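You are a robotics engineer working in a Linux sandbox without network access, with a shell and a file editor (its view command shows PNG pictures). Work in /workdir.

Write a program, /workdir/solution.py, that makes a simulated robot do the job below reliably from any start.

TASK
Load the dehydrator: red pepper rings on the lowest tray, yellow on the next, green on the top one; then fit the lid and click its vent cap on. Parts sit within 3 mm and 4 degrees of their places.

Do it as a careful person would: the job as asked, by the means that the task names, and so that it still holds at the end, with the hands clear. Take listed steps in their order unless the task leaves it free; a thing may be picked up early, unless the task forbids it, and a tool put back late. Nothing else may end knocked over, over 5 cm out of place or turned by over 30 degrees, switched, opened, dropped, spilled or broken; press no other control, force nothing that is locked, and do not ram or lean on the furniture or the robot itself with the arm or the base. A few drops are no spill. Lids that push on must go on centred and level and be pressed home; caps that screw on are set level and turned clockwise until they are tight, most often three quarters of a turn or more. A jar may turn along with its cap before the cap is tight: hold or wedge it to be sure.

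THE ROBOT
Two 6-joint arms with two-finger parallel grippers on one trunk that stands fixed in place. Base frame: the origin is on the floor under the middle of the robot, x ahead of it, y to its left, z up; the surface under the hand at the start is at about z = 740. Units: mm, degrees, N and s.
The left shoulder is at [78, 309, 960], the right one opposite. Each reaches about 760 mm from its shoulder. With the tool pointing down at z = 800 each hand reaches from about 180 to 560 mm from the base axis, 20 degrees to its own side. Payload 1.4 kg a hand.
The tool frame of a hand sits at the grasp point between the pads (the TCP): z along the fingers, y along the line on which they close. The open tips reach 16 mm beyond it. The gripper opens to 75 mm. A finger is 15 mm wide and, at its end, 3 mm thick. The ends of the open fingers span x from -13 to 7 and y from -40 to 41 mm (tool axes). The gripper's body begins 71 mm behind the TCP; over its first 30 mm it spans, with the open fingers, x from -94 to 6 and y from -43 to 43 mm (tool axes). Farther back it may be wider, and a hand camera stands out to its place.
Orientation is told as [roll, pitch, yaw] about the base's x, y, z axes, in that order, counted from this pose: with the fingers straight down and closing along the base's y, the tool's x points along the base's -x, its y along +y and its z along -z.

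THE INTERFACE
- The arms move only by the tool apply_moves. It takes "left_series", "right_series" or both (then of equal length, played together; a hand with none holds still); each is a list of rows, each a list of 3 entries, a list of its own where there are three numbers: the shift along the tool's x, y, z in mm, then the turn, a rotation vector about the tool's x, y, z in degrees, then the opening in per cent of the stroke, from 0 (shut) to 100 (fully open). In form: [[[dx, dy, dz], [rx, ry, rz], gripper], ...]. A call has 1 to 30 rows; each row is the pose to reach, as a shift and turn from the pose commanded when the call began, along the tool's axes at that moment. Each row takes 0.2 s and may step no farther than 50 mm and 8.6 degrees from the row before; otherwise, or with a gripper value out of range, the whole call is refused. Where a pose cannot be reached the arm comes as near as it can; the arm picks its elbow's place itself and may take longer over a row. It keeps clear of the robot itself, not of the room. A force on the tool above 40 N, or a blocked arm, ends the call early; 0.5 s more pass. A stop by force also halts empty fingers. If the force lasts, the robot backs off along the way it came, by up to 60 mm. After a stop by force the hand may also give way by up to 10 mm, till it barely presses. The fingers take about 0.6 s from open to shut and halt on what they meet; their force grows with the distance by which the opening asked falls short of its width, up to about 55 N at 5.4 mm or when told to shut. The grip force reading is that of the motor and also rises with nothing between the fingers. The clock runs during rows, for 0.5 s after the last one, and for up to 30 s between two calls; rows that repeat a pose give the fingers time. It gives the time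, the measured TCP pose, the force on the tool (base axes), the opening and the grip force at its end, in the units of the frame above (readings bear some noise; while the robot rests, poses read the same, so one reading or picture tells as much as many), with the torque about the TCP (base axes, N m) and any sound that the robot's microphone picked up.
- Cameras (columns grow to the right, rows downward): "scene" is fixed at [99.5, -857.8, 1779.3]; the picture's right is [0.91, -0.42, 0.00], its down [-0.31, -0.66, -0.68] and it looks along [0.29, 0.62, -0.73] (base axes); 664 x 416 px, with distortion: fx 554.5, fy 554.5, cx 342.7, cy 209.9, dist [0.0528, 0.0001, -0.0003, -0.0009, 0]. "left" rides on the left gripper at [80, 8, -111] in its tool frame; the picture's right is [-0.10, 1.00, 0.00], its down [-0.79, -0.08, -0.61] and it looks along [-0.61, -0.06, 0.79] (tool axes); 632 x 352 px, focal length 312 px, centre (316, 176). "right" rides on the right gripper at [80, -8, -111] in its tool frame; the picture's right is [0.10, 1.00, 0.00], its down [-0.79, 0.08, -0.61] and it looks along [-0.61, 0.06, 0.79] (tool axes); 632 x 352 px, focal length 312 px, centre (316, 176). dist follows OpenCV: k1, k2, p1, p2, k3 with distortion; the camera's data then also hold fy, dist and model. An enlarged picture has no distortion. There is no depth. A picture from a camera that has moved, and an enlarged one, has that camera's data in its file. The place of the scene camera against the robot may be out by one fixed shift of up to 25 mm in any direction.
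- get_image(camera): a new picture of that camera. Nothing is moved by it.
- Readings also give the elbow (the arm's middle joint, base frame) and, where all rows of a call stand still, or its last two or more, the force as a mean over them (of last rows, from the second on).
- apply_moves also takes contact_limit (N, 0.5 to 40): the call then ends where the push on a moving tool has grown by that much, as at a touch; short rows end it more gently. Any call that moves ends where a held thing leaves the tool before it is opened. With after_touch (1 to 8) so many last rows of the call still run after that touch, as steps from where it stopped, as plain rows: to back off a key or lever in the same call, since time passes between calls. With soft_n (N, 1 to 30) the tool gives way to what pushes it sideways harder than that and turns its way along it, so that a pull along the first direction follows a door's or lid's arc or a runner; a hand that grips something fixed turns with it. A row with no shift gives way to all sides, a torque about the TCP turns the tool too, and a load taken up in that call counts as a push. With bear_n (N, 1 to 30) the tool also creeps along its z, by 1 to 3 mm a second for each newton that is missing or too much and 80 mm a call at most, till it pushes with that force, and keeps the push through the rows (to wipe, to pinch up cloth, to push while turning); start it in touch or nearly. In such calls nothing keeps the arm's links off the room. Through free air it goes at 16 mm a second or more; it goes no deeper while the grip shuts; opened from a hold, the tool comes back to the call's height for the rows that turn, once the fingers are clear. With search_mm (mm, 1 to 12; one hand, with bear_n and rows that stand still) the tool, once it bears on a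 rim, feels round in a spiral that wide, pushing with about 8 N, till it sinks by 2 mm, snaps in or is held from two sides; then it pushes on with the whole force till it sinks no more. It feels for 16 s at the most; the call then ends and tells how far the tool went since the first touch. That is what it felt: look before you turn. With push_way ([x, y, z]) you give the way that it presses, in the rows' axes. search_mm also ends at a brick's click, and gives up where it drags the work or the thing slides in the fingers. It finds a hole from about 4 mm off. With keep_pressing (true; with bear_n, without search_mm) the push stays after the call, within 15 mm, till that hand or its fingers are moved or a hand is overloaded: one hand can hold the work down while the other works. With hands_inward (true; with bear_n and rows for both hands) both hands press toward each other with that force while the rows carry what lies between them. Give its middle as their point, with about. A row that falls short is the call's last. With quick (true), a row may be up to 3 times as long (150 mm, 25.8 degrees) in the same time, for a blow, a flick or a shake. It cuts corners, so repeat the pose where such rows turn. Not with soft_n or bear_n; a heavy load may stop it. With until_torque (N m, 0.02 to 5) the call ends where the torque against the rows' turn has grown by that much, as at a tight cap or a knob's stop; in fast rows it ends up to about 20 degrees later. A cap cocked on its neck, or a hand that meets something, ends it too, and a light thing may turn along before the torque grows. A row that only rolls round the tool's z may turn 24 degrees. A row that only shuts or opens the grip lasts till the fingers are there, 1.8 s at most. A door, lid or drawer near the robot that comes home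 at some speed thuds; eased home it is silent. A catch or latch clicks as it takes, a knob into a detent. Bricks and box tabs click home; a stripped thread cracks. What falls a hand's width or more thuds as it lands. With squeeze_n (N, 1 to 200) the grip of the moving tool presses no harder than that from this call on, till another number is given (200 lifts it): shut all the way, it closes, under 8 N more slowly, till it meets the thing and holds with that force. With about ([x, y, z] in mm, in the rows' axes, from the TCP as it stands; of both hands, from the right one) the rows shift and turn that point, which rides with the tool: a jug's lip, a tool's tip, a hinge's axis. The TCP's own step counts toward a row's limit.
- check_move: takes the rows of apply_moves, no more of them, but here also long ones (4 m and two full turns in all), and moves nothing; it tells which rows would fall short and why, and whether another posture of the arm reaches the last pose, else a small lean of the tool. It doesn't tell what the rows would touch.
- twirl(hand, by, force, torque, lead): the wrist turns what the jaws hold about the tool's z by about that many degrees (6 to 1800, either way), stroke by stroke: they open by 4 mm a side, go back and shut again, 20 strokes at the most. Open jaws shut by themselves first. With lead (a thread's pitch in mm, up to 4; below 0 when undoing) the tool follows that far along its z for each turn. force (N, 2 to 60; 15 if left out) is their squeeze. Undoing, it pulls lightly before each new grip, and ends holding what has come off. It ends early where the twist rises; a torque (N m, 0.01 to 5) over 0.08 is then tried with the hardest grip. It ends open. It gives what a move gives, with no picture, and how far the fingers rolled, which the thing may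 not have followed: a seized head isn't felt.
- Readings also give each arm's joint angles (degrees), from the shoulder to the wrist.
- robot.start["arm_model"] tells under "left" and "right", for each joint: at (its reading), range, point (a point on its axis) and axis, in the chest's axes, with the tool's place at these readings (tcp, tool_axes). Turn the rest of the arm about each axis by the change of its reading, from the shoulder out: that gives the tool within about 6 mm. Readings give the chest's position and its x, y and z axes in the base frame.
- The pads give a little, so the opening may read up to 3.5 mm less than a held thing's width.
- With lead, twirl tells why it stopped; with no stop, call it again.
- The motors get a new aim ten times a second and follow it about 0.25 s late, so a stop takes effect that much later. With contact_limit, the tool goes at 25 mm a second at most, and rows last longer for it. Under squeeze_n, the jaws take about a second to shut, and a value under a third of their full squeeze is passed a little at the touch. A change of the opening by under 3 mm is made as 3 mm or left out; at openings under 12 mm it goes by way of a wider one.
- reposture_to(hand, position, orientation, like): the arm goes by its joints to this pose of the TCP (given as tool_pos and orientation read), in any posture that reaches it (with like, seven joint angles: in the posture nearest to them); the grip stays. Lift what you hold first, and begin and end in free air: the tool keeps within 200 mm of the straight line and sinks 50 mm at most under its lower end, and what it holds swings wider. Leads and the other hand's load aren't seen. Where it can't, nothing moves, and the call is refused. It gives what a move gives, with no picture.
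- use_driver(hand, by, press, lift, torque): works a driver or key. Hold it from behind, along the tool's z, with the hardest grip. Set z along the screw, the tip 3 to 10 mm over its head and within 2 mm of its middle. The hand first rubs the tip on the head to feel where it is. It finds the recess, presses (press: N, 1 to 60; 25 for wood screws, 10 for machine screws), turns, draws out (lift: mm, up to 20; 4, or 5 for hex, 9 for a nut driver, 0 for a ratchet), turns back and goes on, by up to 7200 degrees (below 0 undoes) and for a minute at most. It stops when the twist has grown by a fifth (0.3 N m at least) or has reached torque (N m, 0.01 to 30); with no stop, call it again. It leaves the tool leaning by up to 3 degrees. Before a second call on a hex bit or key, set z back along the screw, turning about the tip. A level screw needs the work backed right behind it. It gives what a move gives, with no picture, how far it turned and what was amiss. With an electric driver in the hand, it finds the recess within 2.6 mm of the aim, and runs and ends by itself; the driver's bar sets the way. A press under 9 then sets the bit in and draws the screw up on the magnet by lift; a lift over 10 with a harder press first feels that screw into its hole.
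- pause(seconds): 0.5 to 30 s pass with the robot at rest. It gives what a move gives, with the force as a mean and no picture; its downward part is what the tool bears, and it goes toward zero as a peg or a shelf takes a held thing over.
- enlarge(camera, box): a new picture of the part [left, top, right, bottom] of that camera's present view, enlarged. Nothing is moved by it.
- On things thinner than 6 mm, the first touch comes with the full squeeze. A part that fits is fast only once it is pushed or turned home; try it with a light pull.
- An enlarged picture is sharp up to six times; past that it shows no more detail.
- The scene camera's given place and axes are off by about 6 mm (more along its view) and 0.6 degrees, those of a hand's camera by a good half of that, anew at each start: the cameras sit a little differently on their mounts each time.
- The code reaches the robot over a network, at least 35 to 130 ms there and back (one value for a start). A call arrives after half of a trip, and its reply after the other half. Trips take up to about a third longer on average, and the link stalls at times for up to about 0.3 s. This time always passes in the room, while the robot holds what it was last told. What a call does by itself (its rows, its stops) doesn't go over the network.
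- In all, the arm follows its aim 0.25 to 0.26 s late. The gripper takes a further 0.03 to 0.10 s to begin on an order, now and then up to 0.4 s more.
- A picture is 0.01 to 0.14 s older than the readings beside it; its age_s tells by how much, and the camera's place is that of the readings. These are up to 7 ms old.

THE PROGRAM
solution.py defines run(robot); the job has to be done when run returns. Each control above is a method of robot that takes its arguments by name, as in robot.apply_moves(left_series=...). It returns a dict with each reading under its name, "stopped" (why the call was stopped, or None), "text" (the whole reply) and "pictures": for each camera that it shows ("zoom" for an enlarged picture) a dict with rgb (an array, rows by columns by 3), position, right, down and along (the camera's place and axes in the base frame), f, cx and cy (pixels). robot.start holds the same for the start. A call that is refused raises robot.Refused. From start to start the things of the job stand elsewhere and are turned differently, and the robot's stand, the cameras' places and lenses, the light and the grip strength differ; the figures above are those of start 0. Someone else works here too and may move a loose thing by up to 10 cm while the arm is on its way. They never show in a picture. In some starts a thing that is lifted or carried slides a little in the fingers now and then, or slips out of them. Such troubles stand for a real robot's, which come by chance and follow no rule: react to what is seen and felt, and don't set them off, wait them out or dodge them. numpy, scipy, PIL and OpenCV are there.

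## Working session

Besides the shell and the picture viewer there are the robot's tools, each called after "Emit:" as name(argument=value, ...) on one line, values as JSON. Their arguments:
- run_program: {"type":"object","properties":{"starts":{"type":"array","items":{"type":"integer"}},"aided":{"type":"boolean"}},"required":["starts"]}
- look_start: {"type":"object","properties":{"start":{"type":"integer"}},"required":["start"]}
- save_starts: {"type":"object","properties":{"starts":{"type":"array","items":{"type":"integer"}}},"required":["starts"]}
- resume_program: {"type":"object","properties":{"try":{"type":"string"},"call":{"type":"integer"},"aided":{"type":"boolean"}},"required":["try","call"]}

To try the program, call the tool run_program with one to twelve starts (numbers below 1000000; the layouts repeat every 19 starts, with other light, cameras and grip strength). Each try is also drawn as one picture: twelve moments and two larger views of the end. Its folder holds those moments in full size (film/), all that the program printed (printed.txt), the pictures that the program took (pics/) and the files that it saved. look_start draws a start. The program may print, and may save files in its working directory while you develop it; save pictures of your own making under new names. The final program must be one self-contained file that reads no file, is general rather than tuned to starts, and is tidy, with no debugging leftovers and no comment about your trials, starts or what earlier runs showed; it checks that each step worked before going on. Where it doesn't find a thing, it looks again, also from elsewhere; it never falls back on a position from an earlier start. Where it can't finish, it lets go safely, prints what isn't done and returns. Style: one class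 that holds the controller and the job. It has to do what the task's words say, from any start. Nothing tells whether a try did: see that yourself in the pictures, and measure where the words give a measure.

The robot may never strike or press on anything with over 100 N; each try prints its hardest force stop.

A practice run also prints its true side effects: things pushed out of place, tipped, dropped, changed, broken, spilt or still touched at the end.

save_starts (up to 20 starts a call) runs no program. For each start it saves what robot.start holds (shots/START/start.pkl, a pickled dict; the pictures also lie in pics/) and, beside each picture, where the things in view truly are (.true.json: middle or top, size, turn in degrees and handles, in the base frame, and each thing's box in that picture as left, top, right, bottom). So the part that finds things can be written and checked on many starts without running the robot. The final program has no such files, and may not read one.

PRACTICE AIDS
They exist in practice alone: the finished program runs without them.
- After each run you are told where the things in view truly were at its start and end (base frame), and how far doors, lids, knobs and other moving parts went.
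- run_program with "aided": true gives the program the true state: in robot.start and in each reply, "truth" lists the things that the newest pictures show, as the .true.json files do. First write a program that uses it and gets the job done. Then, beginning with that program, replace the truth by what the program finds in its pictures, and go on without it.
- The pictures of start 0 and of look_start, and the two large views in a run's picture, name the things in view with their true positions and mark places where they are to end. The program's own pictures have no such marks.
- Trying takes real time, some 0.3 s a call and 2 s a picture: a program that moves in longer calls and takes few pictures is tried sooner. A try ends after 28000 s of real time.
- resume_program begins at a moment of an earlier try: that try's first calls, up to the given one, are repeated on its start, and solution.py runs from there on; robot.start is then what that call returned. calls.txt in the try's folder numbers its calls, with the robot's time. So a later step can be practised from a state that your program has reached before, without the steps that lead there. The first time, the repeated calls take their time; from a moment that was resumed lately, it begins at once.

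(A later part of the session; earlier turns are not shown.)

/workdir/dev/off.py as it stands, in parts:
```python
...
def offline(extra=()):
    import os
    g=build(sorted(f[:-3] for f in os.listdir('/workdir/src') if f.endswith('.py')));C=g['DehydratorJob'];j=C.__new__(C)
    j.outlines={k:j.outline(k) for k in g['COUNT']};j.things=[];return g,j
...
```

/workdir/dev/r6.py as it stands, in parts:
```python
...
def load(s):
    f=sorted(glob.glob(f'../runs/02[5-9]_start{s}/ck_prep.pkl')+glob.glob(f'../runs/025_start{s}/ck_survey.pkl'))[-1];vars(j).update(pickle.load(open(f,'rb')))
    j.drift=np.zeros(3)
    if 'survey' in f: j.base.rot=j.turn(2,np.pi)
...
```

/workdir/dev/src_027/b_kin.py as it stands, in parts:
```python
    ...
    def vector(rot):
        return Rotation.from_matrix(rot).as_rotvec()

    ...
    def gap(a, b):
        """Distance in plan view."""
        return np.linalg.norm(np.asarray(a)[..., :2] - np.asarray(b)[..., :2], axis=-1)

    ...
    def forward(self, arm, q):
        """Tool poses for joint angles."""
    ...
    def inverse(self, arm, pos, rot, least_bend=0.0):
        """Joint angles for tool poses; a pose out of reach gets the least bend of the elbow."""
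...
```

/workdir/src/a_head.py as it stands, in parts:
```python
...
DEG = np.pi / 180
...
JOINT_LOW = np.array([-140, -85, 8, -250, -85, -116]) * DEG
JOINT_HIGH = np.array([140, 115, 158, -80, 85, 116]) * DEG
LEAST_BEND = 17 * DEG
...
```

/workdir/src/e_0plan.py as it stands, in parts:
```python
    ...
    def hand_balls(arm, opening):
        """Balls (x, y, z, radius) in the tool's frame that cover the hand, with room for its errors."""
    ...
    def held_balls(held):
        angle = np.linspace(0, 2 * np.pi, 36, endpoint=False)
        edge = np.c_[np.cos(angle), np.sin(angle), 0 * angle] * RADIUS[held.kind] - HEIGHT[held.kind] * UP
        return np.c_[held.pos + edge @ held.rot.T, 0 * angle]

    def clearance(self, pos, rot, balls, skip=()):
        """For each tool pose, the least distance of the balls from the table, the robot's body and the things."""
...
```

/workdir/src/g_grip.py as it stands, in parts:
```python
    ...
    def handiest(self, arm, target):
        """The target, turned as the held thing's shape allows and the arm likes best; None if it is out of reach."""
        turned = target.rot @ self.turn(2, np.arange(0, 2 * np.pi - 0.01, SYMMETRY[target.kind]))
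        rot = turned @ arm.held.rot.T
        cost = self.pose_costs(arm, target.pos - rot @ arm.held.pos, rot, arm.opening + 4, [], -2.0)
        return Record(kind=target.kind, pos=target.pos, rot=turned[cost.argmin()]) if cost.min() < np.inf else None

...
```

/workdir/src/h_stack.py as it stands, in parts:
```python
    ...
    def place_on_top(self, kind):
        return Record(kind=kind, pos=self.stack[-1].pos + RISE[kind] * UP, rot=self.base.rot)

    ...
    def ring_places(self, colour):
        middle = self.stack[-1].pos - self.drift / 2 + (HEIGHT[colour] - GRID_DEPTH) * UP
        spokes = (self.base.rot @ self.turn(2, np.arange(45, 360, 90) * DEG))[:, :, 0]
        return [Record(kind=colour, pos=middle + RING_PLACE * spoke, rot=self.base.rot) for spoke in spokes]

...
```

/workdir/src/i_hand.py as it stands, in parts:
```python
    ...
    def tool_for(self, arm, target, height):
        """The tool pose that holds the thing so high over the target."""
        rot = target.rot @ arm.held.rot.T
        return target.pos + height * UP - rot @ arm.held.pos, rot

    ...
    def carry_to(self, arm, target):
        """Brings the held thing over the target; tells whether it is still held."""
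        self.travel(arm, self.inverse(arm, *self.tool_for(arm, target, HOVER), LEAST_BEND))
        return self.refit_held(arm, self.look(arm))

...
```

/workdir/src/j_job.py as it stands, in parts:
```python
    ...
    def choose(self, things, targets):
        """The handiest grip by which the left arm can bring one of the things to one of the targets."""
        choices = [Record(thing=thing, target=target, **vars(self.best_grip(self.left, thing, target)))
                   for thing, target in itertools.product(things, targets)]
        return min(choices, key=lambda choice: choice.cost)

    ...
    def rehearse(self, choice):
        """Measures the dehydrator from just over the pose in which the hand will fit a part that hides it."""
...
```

```bash
cd /workdir; cat src/c_see.py src/c_see2.py
```

```text
    # ---------------------------------------------------------------- pictures

    def look(self, arm, at=None, radius=0.0):
        """A picture of the hand's camera, enlarged about a point if one is given."""
        box = None if at is None else self.zoom_box(arm, at, radius)
        reply = self.robot.enlarge(camera=arm.name, box=box) if box else self.robot.get_image(camera=arm.name)
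        self.read(reply)
        return self.view_of(arm, reply['pictures']['zoom' if box else arm.name])

    def zoom_box(self, arm, at, radius):
        view = self.place_camera(Record(arm=arm, q=arm.q, slack=arm.slack, f=arm.camera.f, centre=arm.camera.centre))
        height, width = arm.camera.shape
        around = np.linspace(0, 2 * np.pi, 16)
        pixels = self.project(view, at + radius * np.c_[np.cos(around), np.sin(around), 0 * around])
        size = np.array([width, height]) * max(1 / 6, (np.ptp(pixels, axis=0) / (width, height)).max())
        if size[0] > 0.85 * width:
            return None
        corner = np.clip((pixels.min(0) + pixels.max(0) - size) / 2, 0, (width, height) - size)
        return [int(v) for v in (*corner, *(corner + size))]

    def camera_of(self, arm, picture):
        """A camera's data, with its place told in the tool's frame."""
        pos, rot = self.forward(arm, arm.q)
        left, _, right = np.linalg.svd(np.array([picture['right'], picture['down'], picture['along']]).T)
        return Record(mount=rot.T @ (picture['position'] - pos), axes=rot.T @ left @ right, **self.lens(picture))

    @staticmethod
    def lens(picture):
        return dict(f=picture['f'], centre=np.array([picture['cx'], picture['cy']]) - 0.5, shape=picture['rgb'].shape[:2])

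    def view_of(self, arm, picture):
        view = Record(arm=arm, q=arm.q, slack=arm.slack, opening=arm.opening, **self.lens(picture))
        view.rgb = cv2.GaussianBlur(picture['rgb'].astype('f4'), (0, 0), 0.7) * arm.white
        view.grey = view.rgb.mean(2)
        view.tones = np.dstack([view.grey, 100 * np.log((view.rgb[..., 2] + 6) / (view.rgb[..., 0] + 6))])
        self.place_camera(view)
        rays = (np.dstack([*np.meshgrid(*map(np.arange, view.shape[::-1])), np.full(view.shape, view.f)]) - (*view.centre, 0)) @ view.rot.T
        drop = min(PLATFORM_Z - view.pos[2], 0)
        view.free = np.float32(view.pos[0] + rays[..., 0] * drop / np.minimum(rays[..., 2], -1) > PLATFORM_X)
        for part in self.gripper_parts(view.opening, 2.0 if arm.sights else 6.0):
            cv2.fillConvexPoly(view.free, cv2.convexHull(self.project(view, view.tcp + part @ view.tool.T).astype('i4')), 0)
        return view

    def place_camera(self, view, errors=None):
        """Gives the view the true poses of its tool and camera."""
        errors = view.arm.errors if errors is None else errors
        view.tcp, view.tool = self.forward(view.arm, view.q + self.bias(errors, view.q) - BACKLASH * view.slack)
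        view.pos = view.tcp + view.tool @ (view.arm.camera.mount + errors[6:9])
        view.rot = view.tool @ self.matrix(errors[9:12]) @ view.arm.camera.axes
        return view

    @staticmethod
    def gripper_parts(opening, margin):
        """Corner points, in the tool's frame, of convex pieces that cover the gripper."""
        half = opening / 2
        parts = [[(x, y, z) for x in (-94, 6 + margin) for y in (-half - 30, half + 30) for z in (margin - 71, -100)]]
        cuts = [(16 + margin, -6, 3), (-10, -22, 6), (-35, -48, 17), (-68, -94, 35)]
        for side, upper in itertools.product((-1, 1), range(3)):
            parts.append([(x, side * y, z) for z, back, thick in cuts[upper:upper + 2]
                          for x in (back - margin, 6 + margin) for y in (half - margin, half + thick + margin)])
        return [np.array(part, float) for part in parts]

    @staticmethod
    def project(view, points):
        local = (points - view.pos) @ view.rot
        return local[..., :2] / np.maximum(local[..., 2:], 5) * view.f + view.centre

    @staticmethod
    def sample(image, pixels):
        shape = pixels.shape[:-1] + image.shape[2:]
        if not pixels.size:
            return np.zeros(shape, 'f4')
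        grid = np.clip(pixels, -99, 9999).reshape(-1, pixels.shape[-2], 2).astype('f4')
        return cv2.remap(image, grid, None, cv2.INTER_LINEAR).reshape(shape)

    def plan_view(self, view, image, centre, half, step):
        """The picture as seen from above at the height of centre, and which of its cells are in sight."""
        line = np.arange(-half, half + step / 2, step)
        cells = centre + np.stack([*np.meshgrid(line, line), np.zeros((len(line),) * 2)], -1)
        pixels = self.project(view, cells)
        return self.sample(image, pixels), self.sample(view.free, pixels) > 0.99, cells

    # ---------------------------------------------------------------- fitting outlines to pictures

    def outline(self, kind):
        """Edge points of a thing as rows of position, outward normal, brighter side and bluer side."""
        rows = []
        if kind in COLOURS:
            angle = np.arange(2.5, 360, 5) * DEG
            for notch, bulge, z in RING_EDGES:
                radius, rise = notch + bulge * abs(np.sin(2 * angle)), 2 * bulge * np.cos(2 * angle) * np.sign(np.sin(2 * angle))
                facing = angle - np.arctan2(rise, radius)
                rows.append(np.c_[radius * np.cos(angle), radius * np.sin(angle), z + 0 * angle,
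                                  np.cos(facing), np.sin(facing), np.zeros((len(angle), 3))])
        for radius, z, *sides in CIRCLES.get(kind, ()):
            angle = np.linspace(0, 2 * np.pi, int(np.clip(1.5 * radius, 40, 120)), endpoint=False)
            normal = np.c_[np.cos(angle), np.sin(angle), 0 * angle]
            rows.append(np.c_[radius * normal + z * UP, normal, np.tile(sides, (len(angle), 1))])
        if kind == 'cap':
            slot = np.array([(x, y, 0, *normal, 0, 1, 0) for x, y, *normal in SLOT], float)
            rows += [np.c_[slot[:, :3] @ rot, slot[:, 3:6] @ rot, slot[:, 6:]] for rot in self.turn(2, np.arange(8) * 45 * DEG)]
        return np.vstack(rows)

    def in_sight(self, view, thing, points):
        """Those edge points that are not behind the thing's own wall or hub."""
        def passes(z):
            return np.hypot(*(points[:, :2] + (z - depth) / (eye[2] - depth) * (eye[:2] - points[:, :2])).T)

        eye, depth = (view.pos - thing.pos) @ thing.rot, points[:, 2:3]
        facing = ((eye - points[:, :3]) * points[:, 3:6]).sum(1)
        if thing.kind in COLOURS:
            seen = np.where(np.hypot(*points[:, :2].T) > 22.7, facing > 0.2 * eye[2], passes(0) < 18)
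        elif thing.kind in ('lid', 'cap'):
            seen = (points[:, 2] > -9) | ((facing > 8) != (points[:, 2] == -PLATE_DEPTH))
        else:
            seen = passes(0) < 95
        if thing.kind == 'tray':
            seen &= (np.min([passes(z) for z in (-8, -16, -24)], 0) > 19) | (points[:, 2] > -9)
        return points[seen | (points[:, 2] > -1)]

    def slope(self, view, pixels, across, sides):
        """How strongly the picture changes across an edge, in the sense that the edge should have."""
        signed, slope = sides.any(-1), 0
        if signed.any():
            slope = ((self.sample(view.tones, pixels + 0.6 * across) - self.sample(view.tones, pixels - 0.6 * across)) * sides).sum(-1)
        if signed.all():
            return slope
        ahead, behind = self.sample(view.rgb, pixels + 0.6 * across), self.sample(view.rgb, pixels - 0.6 * across)
        change = ahead - behind
        either = 180 * np.linalg.norm(change - 0.65 * change.mean(-1, keepdims=True), axis=-1) / ((ahead + behind).mean(-1) + 50)
        return np.where(signed, slope, either)

    def edge_frame(self, view, pos, rot, points):
        """Pixels of edge points, unit vectors across the edges, and pixels per mm along these."""
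        place = pos[..., None, :] + points[:, :3] @ np.swapaxes(rot, -1, -2)
        normal = points[:, 3:6] @ np.swapaxes(rot, -1, -2)
        pixels = self.project(view, place)
        across = (self.project(view, place + np.cross(normal, rot[..., None, :, 2])) - pixels)[..., ::-1] * (1, -1)
        across /= np.linalg.norm(across, axis=-1, keepdims=True) + 1e-9
        scale = ((self.project(view, place + normal) - pixels) * across).sum(-1)
        return pixels, across * np.sign(scale)[..., None], abs(scale)

    def find_edges(self, view, thing, points, reach):
        """The best edge within reach (mm) of each point; tells which were in view and which were found."""
        pixels, across, scale = self.edge_frame(view, thing.pos, thing.rot, points)
        window = np.maximum(reach * scale, 1.5)[:, None]
        steps = np.linspace(-1, 1, 2 * int(np.clip(2 * window.max(), 4, 30)) + 1) * (window + 0.5)
        line = pixels[:, None] + steps[..., None] * across[:, None]
        slope = self.slope(view, line, across[:, None], points[:, None, 6:])
        seen = self.sample(view.free, line).min(1) > 0.99
        best = np.clip((slope * np.exp(-0.5 * (steps / window) ** 2)).argmax(1), 1, steps.shape[1] - 2)
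        row = np.arange(len(points))
        before, peak, after = (slope[row, best + k] for k in (-1, 0, 1))
        curve = np.minimum(before - 2 * peak + after, -1e-6)
        shift = steps[row, best] + np.clip(0.5 * (before - after) / curve, -1, 1) * (steps[:, 1] - steps[:, 0])
        return pixels + shift[:, None] * across, across, seen, seen & (peak > 1.5) & (curve < -1e-5)

    def best_pose(self, view, thing, shifts, turns, within=np.inf):
        """The thing moved by that shift and turn (of two equally long lists) which meets the most edges."""
        points = self.in_sight(view, thing, self.outlines[thing.kind])
        points = points[np.hypot(points[:, 0], points[:, 1]) < within]
        points = points[::1 + len(points) // 250]
        pos, rot = thing.pos + shifts, self.matrix(turns) @ thing.rot
        pixels, across, _ = self.edge_frame(view, pos, rot, points)
        best = (np.tanh(self.slope(view, pixels, across, points[:, 6:]) / 20) * self.sample(view.free, pixels)).sum(1).argmax()
        return Record(kind=thing.kind, pos=pos[best], rot=rot[best])

    def fit(self, view, start, reaches, prior=None, spread=(30, 10 * DEG)):
        """Fits a thing's outline to the picture, keeping its height and lean near the prior's by spread.

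        The result tells the share of the edge points in view that fit, and the share in view."""
        prior = prior or start
        thing = Record(kind=start.kind, pos=start.pos, rot=start.rot, match=0.0, shown=0.0)
        stiffness = np.diag(1 / np.array([50, 50, spread[0], spread[1], spread[1], 1 if start.kind in COLOURS + ('cap',) else 1e-3]) ** 2)
        for reach in reaches:
            points = self.in_sight(view, thing, self.outlines[thing.kind])
            found, across, seen, good = self.find_edges(view, thing, points, reach)
            if good.sum() < 15:
                thing.match = 0.0
                return thing
            found, across, local = found[good], across[good], points[good, :3]
            pixel = max(1.0, view.f / view.arm.camera.f) ** 0.5
            for _ in range(4):
                lever = local @ thing.rot.T
                pixels = self.project(view, thing.pos + lever)
                miss = ((pixels - found) * across).sum(1)
                moves = np.stack([((self.project(view, thing.pos + lever + 0.1 * axis) - pixels) * across).sum(1) * 10
                                  for axis in np.eye(3)], 1)
                moves = np.c_[moves, np.cross(lever, moves)]
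                noise = max(1.5 * np.median(abs(miss)), 0.3 * pixel)
                weight = min(1.0, 30 / len(miss)) / (noise ** 2 + miss ** 2)
                offset = np.r_[thing.pos - prior.pos, self.vector(thing.rot @ prior.rot.T)]
                step = -np.linalg.solve(moves.T @ (moves * weight[:, None]) + stiffness,
                                        moves.T @ (weight * miss) + stiffness @ offset)
                thing.pos, thing.rot = thing.pos + step[:3], self.matrix(step[3:]) @ thing.rot
            thing.match, thing.shown = (abs(miss) < 0.7 * pixel).sum() / seen.sum(), seen.mean()
        return thing

    @staticmethod
    def peaks(score, count, apart):
        score = score.copy()
        for _ in range(count):
            row, column = np.unravel_index(score.argmax(), score.shape)
            yield row, column, score[row, column]
            cv2.circle(score, (int(column), int(row)), int(apart), -1e9, -1)

    def round_centres(self, view, centre, half, inner, outer, count):
        """Places about which the edges between two radii run in circles."""
        step = 1.0 if outer < 30 else 1.5
        plan, seen, cells = self.plan_view(view, view.grey, centre, half + outer, step)
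        plan = np.log(cv2.GaussianBlur(plan, (0, 0), 0.7) + 25)
        edge = cv2.Sobel(plan, -1, 1, 0) + 1j * cv2.Sobel(plan, -1, 0, 1)
        edge = edge ** 2 / (abs(edge) ** 2 + 0.04) * cv2.erode(seen.astype('u1'), np.ones((5, 5)))
        line = np.arange(-int(outer / step), int(outer / step) + 1) * step
        ray = line[None] + 1j * line[:, None]
        kernel = ray ** 2 / (abs(ray) + 0.1) ** 3 * (abs(ray) >= inner) * (abs(ray) <= outer)
        score = cv2.filter2D(edge.real, -1, kernel.real) + cv2.filter2D(edge.imag, -1, kernel.imag)
        score[self.gap(cells, centre) > half] = -1e9
        return [cells[row, column] for row, column, _ in self.peaks(score, count, 2 * outer / 3 / step)]

    def follow_circles(self, view, middle):
        """Refines the middle and lean of the base's deck so that the edges on it run in circles."""
        rows, columns = np.nonzero(cv2.erode(view.free, np.ones((5, 5))))
        slope = np.stack([cv2.Scharr(view.grey, -1, *order)[rows, columns] for order in ((1, 0), (0, 1))], 1)
        pixels, strength = np.c_[columns, rows] - view.centre, np.linalg.norm(slope, axis=1) + 1e-6
        rays = np.c_[pixels, np.full(len(rows), view.f)] @ view.rot.T
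        planes = np.c_[slope, -(slope * pixels).sum(1) / view.f] @ view.rot.T

        def spokes(x, chosen):
            centre, normal = middle + (x[0], x[1], 0), self.matrix([x[2], x[3], 0])[:, 2]
            depth = (centre - view.pos) @ normal / np.minimum(rays[chosen] @ normal, -1e-3)
            return view.pos + rays[chosen] * depth[:, None] - centre, np.cross(planes[chosen], normal)

        def misses(x, chosen):
            spoke, tangent = spokes(x, chosen)
            return (spoke * tangent).sum(1) / np.linalg.norm(spoke, axis=1) / np.linalg.norm(tangent, axis=1)

        x, strong = np.zeros(4), np.flatnonzero(strength > 100)
        for tolerance in (0.3, 0.1, 0.04):
            near = strong[abs(np.linalg.norm(spokes(x, strong)[0], axis=1) - 48) < 36]
            if len(near) < 200:
                break
            near = near[strength[near] > np.median(strength[near])]
            x = least_squares(misses, x, args=(near[::1 + len(near) // 800],), loss='cauchy', f_scale=tolerance,
                              bounds=([-60, -60, -0.25, -0.25], [60, 60, 0.25, 0.25]), x_scale=[1, 1, 0.01, 0.01], max_nfev=15).x
        return middle + (x[0], x[1], 0), self.matrix([x[2], x[3], 0])

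    def find_base(self, view, centre, half):
        """The base by the rings on its deck; works with a camera that is not yet calibrated."""
        for middle in self.round_centres(view, centre - 8.8 * UP, half, 24, 84, 3):
            middle, rot = self.follow_circles(view, middle)
            shifts = (middle - view.pos) * np.linspace(-0.2, 0.2, 61)[:, None]
            guess = self.best_pose(view, Record(kind='base', pos=middle + 8.8 * rot[:, 2], rot=rot), shifts, 0 * shifts)
            base = self.fit(view, guess, (3, 3, 2, 1.5))
            if base.match > 0.75 and base.shown > 0.4:
                return base
        return None


    # ---------------------------------------------------------------- finding things

    def locate(self, view, thing, reach, spread=(30, 10 * DEG), turns=(0.0,)):
        """Fits the thing within reach (mm) of where it is thought to be, trying the given turns about its axis."""
        step = max(1.0, 0.9 * np.linalg.norm(thing.pos - view.pos) / view.arm.camera.f)
        line = np.arange(-(reach // step), reach // step + 1) * step
        grid = np.array([cell for cell in itertools.product(line, line, turns) if np.hypot(*cell[:2]) <= reach + step / 2])
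        guess = self.best_pose(view, thing, grid * (1, 1, 0), np.outer(grid[:, 2], thing.rot[:, 2]))
        return self.fit(view, guess, (2.5, 1.5, 1.2, 1), thing, spread)

    def spots(self, view, image, centre, half, inside, outside, least):
        """Places where the image is higher between the radii inside than in nearly all parts of the band outside."""
        step = inside[1] / 12
        plan, seen, cells = self.plan_view(view, image, centre, half + outside[1], step)
        line = np.arange(-int(outside[1] / step), int(outside[1] / step) + 1) * step
        ray = line[None] + 1j * line[:, None]

        def means(band):
            for sector in range(6):
                kernel = (abs(ray) >= band[0]) & (abs(ray) <= band[1]) & (np.angle(ray) // (60 * DEG) % 6 == sector)
                total, share = (cv2.filter2D(part.astype('f4'), -1, kernel / kernel.sum()) for part in (plan * seen, seen))
                yield np.where(share > 0.3, total / np.maximum(share, 0.3), np.nan)

        within, around = np.sort(list(means(inside)), axis=0), -np.sort(-np.array(list(means(outside))), axis=0)
        score = np.nan_to_num(within[:5].mean(0) - around[1:5].mean(0)) * (self.gap(cells, centre) < half)
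        return [cells[row, column] for row, column, value in self.peaks(score, 14, 1.5 * inside[1] / step) if value > least]

    def circle_votes(self, view, kind, centre, half, least):
        """Places at the height of centre where the picture has the edges of this kind of thing."""
        step, outline = 1.5, self.outlines[kind][self.outlines[kind][:, 6:].any(1)]
        levels, score = np.unique(outline[:, 2]), 0
        for z in levels:
            points = outline[outline[:, 2] == z]
            image = np.log(view.grey + 15) if points[:, 6].any() else view.tones[..., 1] / 100
            plan, seen, cells = self.plan_view(view, image, centre + z * UP, half + 100, step)
            edge = np.array([cv2.Sobel(plan, -1, *order) for order in ((1, 0), (0, 1))]) * cv2.erode(seen.astype('u1'), np.ones((3, 3)))
            edge /= np.hypot(*edge) + 0.5
            for axis in (0, 1):
                kernel = np.zeros((141, 141), 'f4')
                np.add.at(kernel, tuple(70 + np.round(points[:, 1::-1] / step).astype(int).T), points[:, 3 + axis] * points[:, 6:].sum(1))
                score += cv2.filter2D(edge[axis], -1, kernel / len(points) / len(levels), borderType=cv2.BORDER_CONSTANT)
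        score *= self.gap(cells, centre) < half
        return [np.r_[cells[row, column, :2], centre[2]] for row, column, value in self.peaks(score, 4, 100 / step) if value > least]

    @staticmethod
    def tints(rgb):
        """How much colours look like a pepper, like something grey and like the cutting board (0 to 1)."""
        red, green, blue = np.moveaxis(np.log(rgb + 6), -1, 0)
        pepper = np.max([(red - green - 0.55) / 0.4, (green - blue - 0.65) / 0.5, (green - np.maximum(red, blue)) / 0.12], 0)
        grey = np.exp(-(np.maximum(red - blue, 0) / 0.3) ** 2)
        return Record(pepper=np.clip(pepper, 0, 1), grey=grey, board=np.clip((2 * green - red - blue) / 0.12, 0, 1))

    def ring_colour(self, view, ring):
        """The colour of a fitted ring, by its top or its wall; None if too little of it fits and looks like pepper."""
        top, foot = self.outlines[ring.kind].reshape(2, 144, -1)
        best, share = None, 1 - ring.match
        for points in ((top[:72, :3] + top[72:, :3]) / 2, self.in_sight(view, ring, foot)[:, :3] + 7 * UP):
            pixels = self.project(view, ring.pos + points @ ring.rot.T)
            colours = self.sample(view.rgb, pixels)[self.sample(view.free, pixels) > 0.99]
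            pepper = self.tints(colours).pepper > 0.4
            if len(colours) >= 15 and pepper.mean() > share:
                best, share = np.maximum(colours + 1 - colours[:, 2:] / 2, 1)[pepper], pepper.mean()
        return None if best is None else COLOURS[np.searchsorted((0.45, 1.0), np.median(best[:, 1] / best[:, 0]))]

    def find_ring(self, view, middle):
        """The ring whose wall is seen about that point; it may lean on the board's edge or on something else."""
        found, turns = [], np.arange(-45, 45, 10) * DEG
        spread = (8, 8 * DEG) if np.linalg.norm(middle - view.pos) < 300 else (2, 2 * DEG)
        leans = self.matrix(self.turn(2, np.arange(6) * 60 * DEG)[:, 0] * 17 * DEG)
        for rot, reach in [(np.eye(3), 7), (np.eye(3), 18), *zip(leans, [8] * 6)]:
            found.append(self.locate(view, Record(kind='red', pos=middle + 8 * rot[:, 2], rot=rot), reach, spread, turns))
            if found[-1].match > 0.75:
                break
        return max(found, key=lambda ring: ring.match - 0.2 * self.lean(ring.rot))

    def is_print(self, view, middle):
        """Whether the line of sight to a point meets the card, which has drawings of the parts."""
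        return self.card_distance(np.linspace(view.pos, middle, 20)).min() < 8

    def turn_to_spokes(self, view, tray):
        """Gives a tray the turn of its 36 spokes."""
        angle = np.arange(360) * DEG
        points = np.vstack([np.c_[radius * np.cos(angle), radius * np.sin(angle), np.full(360, -GRID_DEPTH), angle] for radius in (53, 64, 74)])
        points = self.in_sight(view, tray, points)
        pixels = self.project(view, tray.pos + points[:, :3] @ tray.rot.T)
        seen = self.sample(view.free, pixels) > 0.99
        if seen.sum() > 60:
            light = np.log(self.sample(view.grey, pixels)[seen] + 10)
            tray.rot = tray.rot @ self.turn(2, np.angle((light - light.mean()) @ np.exp(36j * points[seen, 3])) / 36)

    def front_of_base(self, views):
        """The heading of the dark label on the base's wall."""
        angle, total, count = np.arange(720) * DEG / 2, 0, 1e-6
        ring = RADIUS['base'] * np.c_[np.cos(angle), np.sin(angle), 0 * angle]
        for view, middle in views:
            label, wall = (self.project(view, middle + ring + np.array(depths)[:, None, None] * UP) for depths in LABEL_DEPTHS)
            eye = view.pos - middle - ring
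            facing = np.maximum((eye * ring).sum(1) / np.linalg.norm(eye, axis=1) / RADIUS['base'] - 0.25, 0)
            weight = facing * (self.sample(view.free, np.vstack([label, wall])).min(0) > 0.99)
            dark = 1 - self.sample(view.grey, label).mean(0) / (self.sample(view.grey, wall).mean(0) + 1)
            total, count = total + weight * (np.clip(dark / 0.4, 0, 1) - 0.5), count + weight
        box = abs(self.wrap(angle[:, None] - angle)) < LABEL_HALF_ANGLE
        return angle[(box @ (total / (count + 0.02))).argmax()]

    def on_floor(self, view, point, height):
        """The point moved along the line of sight to that height over the table or board, unless it is on the stack."""
        if point[2] - height > BOARD_Z + 20:
            return point
        return point + (point - view.pos) * (self.floor(point) + height - point[2]) / (point[2] - view.pos[2])

    def discover(self, view, centre, half, kinds):
        """All things of these kinds that the picture shows within half of centre, a point of the floor."""
        found, tints = [], self.tints(view.rgb)
        if set(kinds) & set(COLOURS):
            for middle in self.spots(view, tints.pepper, centre + 9 * UP, half, (18, 28), (37, 44), 0.2):
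                if not self.is_print(view, middle):
                    ring = self.find_ring(view, self.on_floor(view, middle, 8))
                    ring.kind = self.ring_colour(view, ring)
                    found.append(ring)
        if 'cap' in kinds:
            for middle in self.spots(view, tints.grey, centre + 12 * UP, half, (0, 18), (32, 40), 0.3):
                cap = Record(kind='cap', pos=self.on_floor(view, middle, 13) + 5 * UP, rot=np.eye(3))
                found.append(self.locate(view, cap, 8, (3, 2 * DEG), np.arange(0, 45, 5) * DEG))
        for kind in {'tray', 'lid'} & set(kinds):
            for top in self.circle_votes(view, kind, centre + HEIGHT[kind] * UP, half, LEAST_VOTES[kind]):
                part = self.locate(view, Record(kind=kind, pos=self.on_floor(view, top, HEIGHT[kind]), rot=np.eye(3)), 12, (8, 3 * DEG))
                tray = part if kind == 'tray' else self.locate(view, Record(kind='tray', pos=part.pos + HUB_DEPTH * UP, rot=np.eye(3)), 5, (8, 3 * DEG))
                found.append(tray if tray.match > 0.5 else part)
        return [thing for thing in found if thing.kind in kinds and thing.match > LEAST_MATCH[thing.kind] and thing.shown > 0.5
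                and not self.is_print(view, thing.pos)]
```

```bash
cd /workdir/runs; tail -25 029_start5/log.txt | cut -c1-220; cat 029_start5/printed.txt | head; tail -5 029_start5/calls.txt | cut -c1-300
```

```text
   grip 769 46.6 -> 46.7 0.1
>check_part 770 lid
   refit v348 lid [476.  228.4 913.8] yaw 38.1 lean 0.4 d [-1.1  0.4 -0.4] m 0.68 s 0.85  
>measure_drift 772
   refit v349 lid [476.2 229.3 912.6] yaw 38.1 lean 0.3 d [ 0.2  0.9 -1.3] m 0.72 s 0.80  
<drift lid [1.02 0.84] None
>nudge 775 left 
   refit v350 lid [474.9 229.1 913.3] yaw 38.1 lean 0.1 d [-1.1  0.7 -0.6] m 0.86 s 0.73  
   refit v351 lid [475.1 228.7 913.3] yaw 38.1 lean 0.1 d [ 0.3 -0.4  0.1] m 0.79 s 0.73  
   refit v352 lid [475.7 228.5 913.7] yaw 38.1 lean 0.3 d [ 0.6 -0.2  0.4] m 0.80 s 0.73  
   settle 0 moves [-0.2  0.1 -0.8] [-0.1  0.1 -0.1]
   grip 782 0 -> 34.8 5.9
   grip 783 56.0 -> 55.6 0.1
>measure_drift 784
   refit v353 lid [475.2 228.9 912.9] yaw 38.1 lean 0.3 d [-0.5  0.4 -0.8] m 0.72 s 0.80  
<drift lid [0.05 0.45] None
CHECKPOINT 5_add_part call 787 time 1410.4
>add_part 787 cap
>check_part 787 cap
   refit v354 lid [475.4 228.1 913.6] yaw 38.1 lean 0.3 d [-0.4 -0.4 -0.1] m 0.73 s 0.80  
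>clear_base 789
CHECKPOINT 5_clear_base call 789 time 1412.9
>inspect 789 left cap [256.5 279.6 756.7] yaw 10.6 lean 1.2
>rehearse 791 cost 1.3 tilt 0
END 794 1422.5 131.501647534
Stopped: row 9 steps farther than a row can; nothing moved. Not done: click the vent cap on.
789 1412.9 s get_image
790 1416.6 s apply_moves
791 1416.7 s get_image
792 1420.2 s apply_moves
793 1422.5 s apply_moves
```

```bash
cd /workdir/runs; grep -n -B25 -A12 'v159' 029_start3/log.txt | cut -c1-200; cat ../dev/sv.py ../dev/off.py
```

```text
256-   refit v145 yellow [439.  351.3 880.9] yaw 90.1 lean 2.5 d [-0.9  0.4  2.4] m 0.75 s 0.79  | true [424. 356. 879.] 90.0 1
257->guide 325 left yellow [440.3 351.3 841.7] yaw 90.0 lean 0.0 
258-   refit v146 tray [478.5 312.5 856.1] yaw -60.4 lean 0.3 d [-0.9  0.3  0.4] m 0.91 s 0.47  | true [464. 318. 856.] 30.0 0
259-   refit v147 yellow [439.2 351.3 880.4] yaw 90.2 lean 1.9 d [ 0.1 -0.1 -0.5] m 0.64 s 0.81  | true [424. 356. 879.] 90.0 1
260-   refit v148 tray [479.3 312.3 855.4] yaw -60.2 lean 0.2 d [ 0.8 -0.2 -0.7] m 0.90 s 0.47  | true [464. 318. 856.] 30.0 0
261-   refit v149 yellow [440.2 351.5 855. ] yaw 90.6 lean 0.5 d [ 0.1 -0.1 -0.1] m 0.54 s 0.81  | true [425. 356. 854.] 89.0 2
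262-   refit v149 yellow [440.3 351.5 854.9] yaw 90.7 lean 0.4 d [-0.7  0.1  1.3] m 0.56 s 0.81  | true [425. 356. 854.] 89.0 2
263-   refit v150 tray [479.3 312.5 855.9] yaw -60.1 lean 0.4 d [-0.   0.2  0.5] m 0.81 s 0.44  | true [464. 318. 856.] 30.0 0
264-   refit v151 yellow [439.7 351.7 844.4] yaw 89.7 lean 0.3 d [-0.   0.1  0.1] m 0.61 s 0.81  | true [425. 356. 843.] 88.0 2
265-   settle 0 moves [-0.4  0.2 -0.4] [-0.2  0.2 -0.3]
266-   grip 334 63.7 -> 63.8 0.0
267->check_rings 335 yellow
268-   refit v152 tray [479.2 313.5 855.4] yaw -60.0 lean 0.1 d [-0.   1.  -0.5] m 0.92 s 0.75  | true [464. 318. 856.] 30.0 0
269-   refit v152 yellow [439.1 351.6 843.9] yaw 87.9 lean 0.6 d [-0.6 -1.1 -0. ] m 0.71 s 1.00  | true [424. 356. 842.] 88.0 0
270->in_place 337 yellow [439.1 351.6 843.9] yaw 87.9 lean 0.6 yellow [440.1 352.5 841.3] yaw 180.0 lean 0.0
271-   refit v153 tray [478.5 312.9 856.1] yaw -60.0 lean 0.2 d [-0.8 -0.6  0.6] m 0.90 s 0.67  | true [464. 318. 856.] 30.0 0
272-   refit v154 yellow [439.4 351.7 842. ] yaw 87.6 lean 0.0 d [1.  0.6 0. ] m 0.57 s 1.00  | true [424. 356. 842.] 88.0 0
273-<check_rings empty 3
274->inspect 340 left yellow [656.7 233.5 756. ] yaw 33.1 lean 0.6
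275->take 342 left yellow [657.3 233.8 756. ] yaw 33.5 lean 0.5 cost 8.7 tilt 35
276-   refit v156 yellow [658.1 230.6 758.3] yaw 32.8 lean 0.1 d [ 0.8 -3.2  2.2] m 0.88 s 1.00  | true [640. 239. 756.] -147.0 0
277-   refit v157 yellow [658.3 234.8 757.6] yaw 33.3 lean 0.3 d [ 0.2  4.2 -0.6] m 0.90 s 1.00  | true [640. 239. 756.] -147.0 0
278-   settle 0 moves [-0.2 -0.8  0.7] [-0. -0.  0.]
279-   grip 348 0 -> 49.3 7.6
280-   refit v158 yellow [658.2 234.2 797.4] yaw 34.1 lean 0.3 d [ 0.4 -0.7 -1.1] m 0.74 s 0.71  | true [639. 240. 797.] -146.0 0
281:   refit v159 yellow [560.6 251.3 916.8] yaw -1.0 lean 12.1 d [ 2.9 -0.7 -0.4] m 0.82 s 0.76  | true [543. 253. 920.] 177.0 12
282->guide 352 left yellow [517.1 274.1 842. ] yaw -0.0 lean 0.0 
283-   refit v160 tray [478.5 312.9 856.1] yaw -60.2 lean 0.0 d [-1.6  7.5 -1.4] m 0.33 s 0.05 FAIL | true [457. 321. 853.] -42.0 15
284-<guide FAILED
285->set_aside 353 left
286->set_down 353 left yellow [410.  45. 766.] yaw -36.1 lean 0.0
287-   refit v161 yellow [404.5  47.3 803.4] yaw -37.0 lean 1.8 d [-1.1  1.5  0.8] m 0.91 s 0.71  | true [386.  59. 804.] 143.0 2
288-   grip 358 61.3 -> 61.4 0.0
289->check_rings 359 yellow
290-   refit v162 tray [476.8 312.1 855.7] yaw -61.3 lean 0.2 d [-1.7 -0.8 -0.3] m 0.93 s 0.74  | true [461. 319. 856.] 29.0 0
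291-   refit v162 yellow [437.2 352.  841.6] yaw 86.9 lean 0.2 d [-0.5  1.2  0. ] m 0.72 s 1.00  | true [421. 359. 842.] 87.0 0
292-<check_rings empty 3
293->inspect 361 left yellow [410.   45.  765.7] yaw -36.0 lean 0.4
# usage: sv.py run ids...   shows views with the program's idea of the things
from off import *
g,j=offline();globals().update(g)
run=glob.glob('/workdir/runs/%s*'%sys.argv[1])[0];ims=[];raw='raw' in sys.argv
for k in [a for a in sys.argv[2:] if a.isdigit()]:
    f='%s/v%03d.pkl'%(run,int(k));d=pickle.load(open(f,'rb'));held=getattr(d['arm'],'held',None);v=loadv(j,f)
    th=[] if raw else [t for t in d.get('things',[]) if t.pos is not None and j.gap(t.pos,v.tcp)<400]
    if held and not raw: th.append(Record(kind=held.kind,pos=v.tcp+v.tool@held.pos,rot=v.tool@held.rot))
    im=draw(j,v,th);cv2.putText(im,'v%s %s'%(k,d['tag']),(4,14),0,.5,(255,255,0));ims.append(im)
mont(ims,2 if len(ims)<7 else 3);print('ok')
import sys,pickle,glob,json,time,numpy as np
from PIL import Image
np.set_printoptions(precision=2,suppress=True,linewidth=170)
def build(names):
    g={};exec(compile(''.join(open(f'/workdir/src/{n}.py').read() for n in names),'core','exec'),g);return g
import cv2
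def draw(j,v,things,sc=1,crop=None):
    im=cv2.resize(np.clip(255*(np.maximum(v.rgb,0)/255)**.7,0,255).astype('u1'),None,fx=sc,fy=sc,interpolation=cv2.INTER_CUBIC)
    m=cv2.resize(v.free,None,fx=sc,fy=sc)<.5;im[m,2]=np.minimum(im[m,2].astype(int)+50,255)
    for t in things:
        if t is None: continue
        if isinstance(t,np.ndarray): cv2.circle(im,tuple(((j.project(v,t)+.5)*sc).astype(int)),3,(255,0,255),-1);continue
        S=j.in_sight(v,t,j.outlines[t.kind])
        for p in j.project(v,t.pos+S[:,:3]@t.rot.T): cv2.circle(im,tuple(np.round((p+.5)*sc-.5).astype(int)),0,(0,255,255),-1)
        p=j.project(v,t.pos)*sc;cv2.putText(im,'%s %.2f %.2f'%(t.kind[0],getattr(t,'match',0),getattr(t,'shown',0)),(int(p[0])-20,int(p[1])),0,.35,(255,255,255))
    return im
def mont(ims,cols,name='/workdir/dev/m1.png'):
    h=max(i.shape[0] for i in ims);w=max(i.shape[1] for i in ims);rows=-(-len(ims)//cols);o=np.zeros((rows*h,cols*w,3),'u1')
    for k,i in enumerate(ims): o[k//cols*h:k//cols*h+i.shape[0],k%cols*w:k%cols*w+i.shape[1]]=i
    Image.fromarray(o).save(name)
def offline(extra=()):
    import os
    g=build(sorted(f[:-3] for f in os.listdir('/workdir/src') if f.endswith('.py')));C=g['DehydratorJob'];j=C.__new__(C)
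    j.outlines={k:j.outline(k) for k in g['COUNT']};j.things=[];return g,j
def loadv(j,f,errors=None,white=None):
    d=pickle.load(open(f,'rb'));a=d['arm'];a.sights=[0]*d['nsights'];a.held=None;a.shift=getattr(a,'shift',np.zeros(3))
    if errors is not None: a.errors=errors;a.sights=[0]
    if white is not None: a.white=white
    v=j.view_of(a,dict(d['pic'],rgb=cv2.imdecode(d['png'],1)));v.tag=d['tag'];v.truth=d['truth'];v.file=f;v.call=d['call'];return v
```

```bash
cd /workdir/dev; cat > r16.py <<'E'
from off import *
g,j=offline();globals().update(g)
run='/workdir/runs/029_start5'
ck=pickle.load(open(run+'/ck_5_clear_base.pkl','rb'));vars(j).update(ck)
fs=sorted(glob.glob(run+'/v*.pkl'));print(fs[-1])
d=pickle.load(open(fs[-1],'rb'));a=d['arm'];a.sights=[0];j.left=j.arms[0]=a;j.things=d['things'];j.stack=d['stack'];j.base=j.stack[0]
print(a.q/DEG,a.command/DEG)
cap=[t for t in j.things if t.kind=='cap'][0]
ch=j.choose([cap],[j.place_on_top('cap')])
def send(arm,commands,**k):
    commands=np.clip(commands,JOINT_LOW,JOINT_HIGH);c=np.vstack([arm.command,commands]);p,r=j.forward(arm,c)
    for i in range(1,len(c)): print(i,c[i]/DEG,p[i],np.linalg.norm(p[i]-p[i-1]).round(1),(np.linalg.norm(j.vector(r[i-1].T@r[i]))/DEG).round(1))
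    sys.exit()
j.send=send
j.rehearse(ch)
E
python3 r16.py; tail -12 ../runs/029_start5/calls.txt
```

```text
/workdir/runs/029_start5/v355.pkl
[  -5.66    2.54  118.35 -115.36   -2.19    1.95] [  -5.67    2.45  118.1  -115.1    -2.39    2.16]
1 [  -6.11    3.12  117.35 -114.4    -2.93    1.35] [240.61 271.07 861.67] 2.6 1.5
2 [  -6.72    8.09  106.77 -109.91   -3.11   -1.11] [278.98 265.99 879.91] 42.8 3.3
3 [  -7.32   13.07   96.19 -105.42   -3.28   -3.56] [314.91 260.39 897.26] 40.3 3.3
4 [  -7.93   18.04   85.62 -100.92   -3.45   -6.02] [348.15 254.39 913.55] 37.5 3.3
5 [ -8.54  23.02  75.04 -96.43  -3.63  -8.47] [378.47 248.09 928.61] 34.4 3.3
6 [ -9.15  27.99  64.46 -91.93  -3.8  -10.93] [405.66 241.62 942.25] 31.1 3.3
7 [ -9.75  32.97  53.88 -87.44  -3.98 -13.39] [429.54 235.1  954.34] 27.6 3.3
8 [-10.36  37.94  43.3  -82.94  -4.15 -15.84] [449.98 228.65 964.73] 23.8 3.3
9 [-10.97  42.92  32.72 -80.    -4.32 -18.3 ] [473.34 221.17 972.57] 25.7 4.2
10 [-10.97  42.92  32.72 -80.    -4.32 -18.3 ] [473.34 221.17 972.57] 0.0 0.0
11 [-11.27  43.22  32.42 -80.    -4.62 -18.6 ] [473.85 218.15 971.61] 3.2 0.7
12 [-11.57  43.52  32.12 -80.    -4.92 -18.9 ] [474.35 215.12 970.64] 3.2 0.7
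13 [-11.87  43.82  31.82 -80.    -5.22 -19.2 ] [474.82 212.09 969.68] 3.2 0.7
14 [-11.87  43.82  31.82 -80.    -5.22 -19.2 ] [474.82 212.09 969.68] 0.0 0.0
15 [-11.87  43.82  31.82 -80.    -5.22 -19.2 ] [474.82 212.09 969.68] 0.0 0.0
16 [-11.3   42.13  32.92 -80.    -4.2  -18.4 ] [472.15 219.31 977.26] 10.8 1.8
782 1400.0 s apply_moves
783 1401.3 s apply_moves
784 1404.1 s apply_moves
785 1407.6 s apply_moves
786 1410.4 s apply_moves
787 1410.4 s enlarge
788 1412.9 s apply_moves
789 1412.9 s get_image
790 1416.6 s apply_moves
791 1416.7 s get_image
792 1420.2 s apply_moves
793 1422.5 s apply_moves
```

```bash
cd /workdir/dev; sed -i 's/^ch=j.choose/v=loadv(j,fs[-1]);v.arm=a;j.note(v,cap.pos,140);print(cap.pos,a.errors[:6]\/DEG)\nch=j.choose/; s/^j.send=send/print(ch.cost,ch.pos);j.send=send/' r16.py; python3 r16.py; ls -la ../runs/029_start5/ | grep -v 'v[0-9]*.pkl' | head -30; grep -n 'inspect 789' -A5 ../runs/029_start5/log.txt
```

```text
/workdir/runs/029_start5/v355.pkl
[  -5.66    2.54  118.35 -115.36   -2.19    1.95] [  -5.67    2.45  118.1  -115.1    -2.39    2.16]
[257.28 278.31 759.22] [ 0.    0.07 -0.81 -0.79  2.48 -2.39]
1.2529985827712422 [-0.  0.  2.]
1 [  -6.11    3.12  117.35 -114.4    -2.93    1.35] [240.61 271.07 861.67] 2.6 1.5
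2 [  -7.1     8.45  106.25 -109.15   -2.93   -4.48] [278.73 267.65 880.84] 42.8 6.9
3 [  -8.09   13.78   95.15 -103.9    -2.93  -10.32] [314.61 263.18 898.8 ] 40.4 6.9
4 [ -9.08  19.11  84.05 -98.65  -2.93 -16.15] [347.9  257.77 915.37] 37.6 6.9
5 [-10.06  24.44  72.96 -93.4   -2.93 -21.98] [378.3  251.57 930.38] 34.5 6.9
6 [-11.05  29.77  61.86 -88.15  -2.93 -27.82] [405.55 244.72 943.67] 31.1 6.9
7 [-12.04  35.1   50.76 -82.89  -2.93 -33.65] [429.39 237.4  955.09] 27.4 6.9
8 [-13.03  40.43  39.66 -80.    -2.93 -39.48] [459.3  227.54 962.89] 32.4 7.5
9 [-14.02  45.76  28.56 -80.    -2.93 -45.32] [497.37 214.23 968.77] 40.8 9.1
10 [-14.02  45.76  28.56 -80.    -2.93 -45.32] [497.37 214.23 968.77] 0.0 0.0
11 [-14.32  46.06  28.26 -80.    -3.1  -45.62] [497.93 211.33 967.71] 3.1 0.6
12 [-14.62  46.36  27.96 -80.    -3.28 -45.92] [498.46 208.42 966.66] 3.1 0.6
13 [-14.92  46.66  27.66 -80.    -3.45 -46.22] [498.98 205.5  965.6 ] 3.1 0.6
14 [-14.92  46.66  27.66 -80.    -3.45 -46.22] [498.98 205.5  965.6 ] 0.0 0.0
15 [-14.92  46.66  27.66 -80.    -3.45 -46.22] [498.98 205.5  965.6 ] 0.0 0.0
16 [-14.36  44.95  28.76 -80.    -2.43 -45.42] [496.52 213.32 974.17] 11.9 1.8
total 110328
drwxr-xr-x  4 agent agent   12288 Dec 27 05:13 .
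drwxr-xr-x 68 agent agent    4096 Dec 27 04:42 ..
-rw-r--r--  1 agent agent   18232 Jan  1  1970 calls.txt
-rw-r--r--  1 agent agent    7360 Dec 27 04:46 ck_1_clear_base.pkl
-rw-r--r--  1 agent agent    7485 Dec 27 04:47 ck_2_add_part.pkl
-rw-r--r--  1 agent agent    7494 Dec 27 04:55 ck_2_add_rings.pkl
-rw-r--r--  1 agent agent    7491 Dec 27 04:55 ck_2_clear_base.pkl
-rw-r--r--  1 agent agent    7468 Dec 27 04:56 ck_3_add_part.pkl
-rw-r--r--  1 agent agent    7369 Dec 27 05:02 ck_3_add_rings.pkl
-rw-r--r--  1 agent agent    7366 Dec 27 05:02 ck_3_clear_base.pkl
-rw-r--r--  1 agent agent    7343 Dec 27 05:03 ck_4_add_part.pkl
-rw-r--r--  1 agent agent    7235 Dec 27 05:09 ck_4_add_rings.pkl
-rw-r--r--  1 agent agent    7232 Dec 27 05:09 ck_4_clear_base.pkl
-rw-r--r--  1 agent agent    7209 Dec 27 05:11 ck_5_add_part.pkl
-rw-r--r--  1 agent agent    7206 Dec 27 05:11 ck_5_clear_base.pkl
-rw-r--r--  1 agent agent    7410 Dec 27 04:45 ck_survey.pkl
drwxr-xr-x  2 agent agent    4096 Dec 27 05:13 film
-rw-r--r--  1 agent agent 1471455 Jan  1  1970 film.png
-rw-r--r--  1 agent agent   60167 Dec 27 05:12 log.txt
drwxr-xr-x  2 agent agent   24576 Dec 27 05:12 pics
-rw-r--r--  1 agent agent      93 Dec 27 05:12 printed.txt
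-rw-r--r--  1 agent agent  101092 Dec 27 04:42 solution.py
694:>inspect 789 left cap [256.5 279.6 756.7] yaw 10.6 lean 1.2
695->rehearse 791 cost 1.3 tilt 0
696-END 794 1422.5 131.501647534
```

```bash
cd /workdir/dev; cat > r17.py <<'E'
from off import *
g,j=offline();globals().update(g)
run='/workdir/runs/029_start3'
ck=pickle.load(open(run+'/ck_3_add_part.pkl','rb'));vars(j).update(ck)
d=pickle.load(open(run+'/v158.pkl','rb'));a=d['arm'];a.sights=[0];j.left=j.arms[0]=a;j.things=d['things'];j.stack=d['stack'];j.base=j.stack[0]
print(a.q/DEG,a.command/DEG,a.errors[:6]/DEG,[t.pos for t in j.stack])
t=[p for p in j.ring_places('yellow') if j.gap(p.pos,(517,274))<10][0]
t=j.handiest(a,t)
print('goal',j.inverse(a,*j.tool_for(a,t,40),LEAST_BEND)/DEG,j.inverse(a,*j.tool_for(a,t,3),LEAST_BEND)/DEG)
def send(arm,commands,**k):
    commands=np.clip(commands,JOINT_LOW,JOINT_HIGH);c=np.vstack([arm.command,commands]);p,r=j.forward(arm,c+arm.errors[:6])
    balls=np.vstack([j.hand_balls(arm,arm.opening),j.held_balls(arm.held)])
    room=j.clearance(p,r,balls)
    for i in range(1,len(c)): print(i,c[i]/DEG,p[i],np.linalg.norm(p[i]-p[i-1]).round(1),(np.linalg.norm(j.vector(r[i-1].T@r[i]))/DEG).round(1),room[i].round(1))
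    sys.exit()
j.send=send
j.carry_to(a,t)
E
python3 r17.py; python3 sv.py 029_start3 157 158 159 160
```

```text
[ -10.4    69.65   26.08 -119.27   23.9    35.05] [ -10.37   69.66   25.16 -118.98   23.99   34.98] [-0.   -0.24 -0.74 -2.87 -0.74  3.34] [array([478.45, 312.91, 802.06]), array([478.45, 312.91, 829.06]), array([478.45, 312.91, 856.06])]
goal [  -3.85   21.56   90.97 -147.57    2.14    3.09] [  -3.85   25.13   95.13 -155.3     2.14    3.09]
1 [ -10.39   67.87   24.73 -118.58   23.99   35.04] [661.93 230.86 830.06] 20.6 1.8 36.6
2 [ -10.39   66.14   22.13 -114.13   23.99   35.04] [658.21 231.55 856.29] 26.5 0.1 48.8
3 [ -10.39   64.4    19.53 -109.68   23.99   35.04] [652.85 232.53 882.35] 26.6 0.1 62.1
4 [ -10.39   62.67   16.93 -105.23   23.99   35.04] [645.87 233.81 908.13] 26.7 0.1 67.8
5 [  -9.94   62.21   18.31 -105.73   23.29   34.33] [644.1  237.13 904.98] 4.9 0.9 63.7
6 [  -9.21   57.01   27.36 -110.44   20.75   30.  ] [636.53 241.15 908.56] 9.3 4.1 58.1
7 [  -8.48   51.82   36.41 -115.16   18.21   25.66] [626.19 245.53 911.06] 11.5 4.1 50.8
8 [  -7.74   46.63   45.46 -119.87   15.67   21.33] [613.18 250.13 912.38] 13.9 4.2 42.9
9 [  -7.01   41.43   54.51 -124.59   13.13   16.99] [597.63 254.82 912.46] 16.2 4.2 36.3
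10 [  -6.28   36.24   63.56 -129.3    10.59   12.66] [579.67 259.47 911.21] 18.6 4.2 33.8
11 [  -5.54   31.04   72.61 -134.01    8.06    8.32] [559.47 263.95 908.6 ] 20.9 4.3 31.2
12 [  -4.81   25.85   81.66 -138.73    5.52    3.99] [537.2  268.15 904.59] 23.0 4.3 27.6
13 [  -4.07   20.66   90.71 -143.44    2.98   -0.35] [513.05 271.94 899.16] 25.0 4.3 23.4
14 [  -3.73   22.15   91.46 -144.21    2.92   -0.36] [510.28 274.7  884.84] 14.8 1.5 13.3
15 [  -3.73   22.15   91.57 -144.83    2.92   -0.36] [512.1  274.58 885.32] 1.9 0.5 12.5
16 [  -3.73   22.15   91.57 -144.83    2.92   -0.36] [512.1  274.58 885.32] 0.0 0.0 12.5
17 [  -3.73   22.43   91.87 -145.13    2.93   -0.36] [511.21 274.66 882.01] 3.4 0.3 11.3
18 [  -3.73   22.7    92.17 -145.43    2.94   -0.36] [510.3  274.75 878.72] 3.4 0.3 10.5
19 [  -3.73   22.98   92.47 -145.73    2.95   -0.36] [509.36 274.84 875.43] 3.4 0.3 7.2
20 [  -3.73   22.98   92.47 -145.73    2.95   -0.36] [509.36 274.84 875.43] 0.0 0.0 7.2
21 [  -3.73   22.98   92.47 -145.73    2.95   -0.36] [509.36 274.84 875.43] 0.0 0.0 7.2
22 [  -3.73   21.67   91.25 -144.96    2.95   -0.36] [514.96 274.47 891.04] 16.6 1.8 16.0
ok
```

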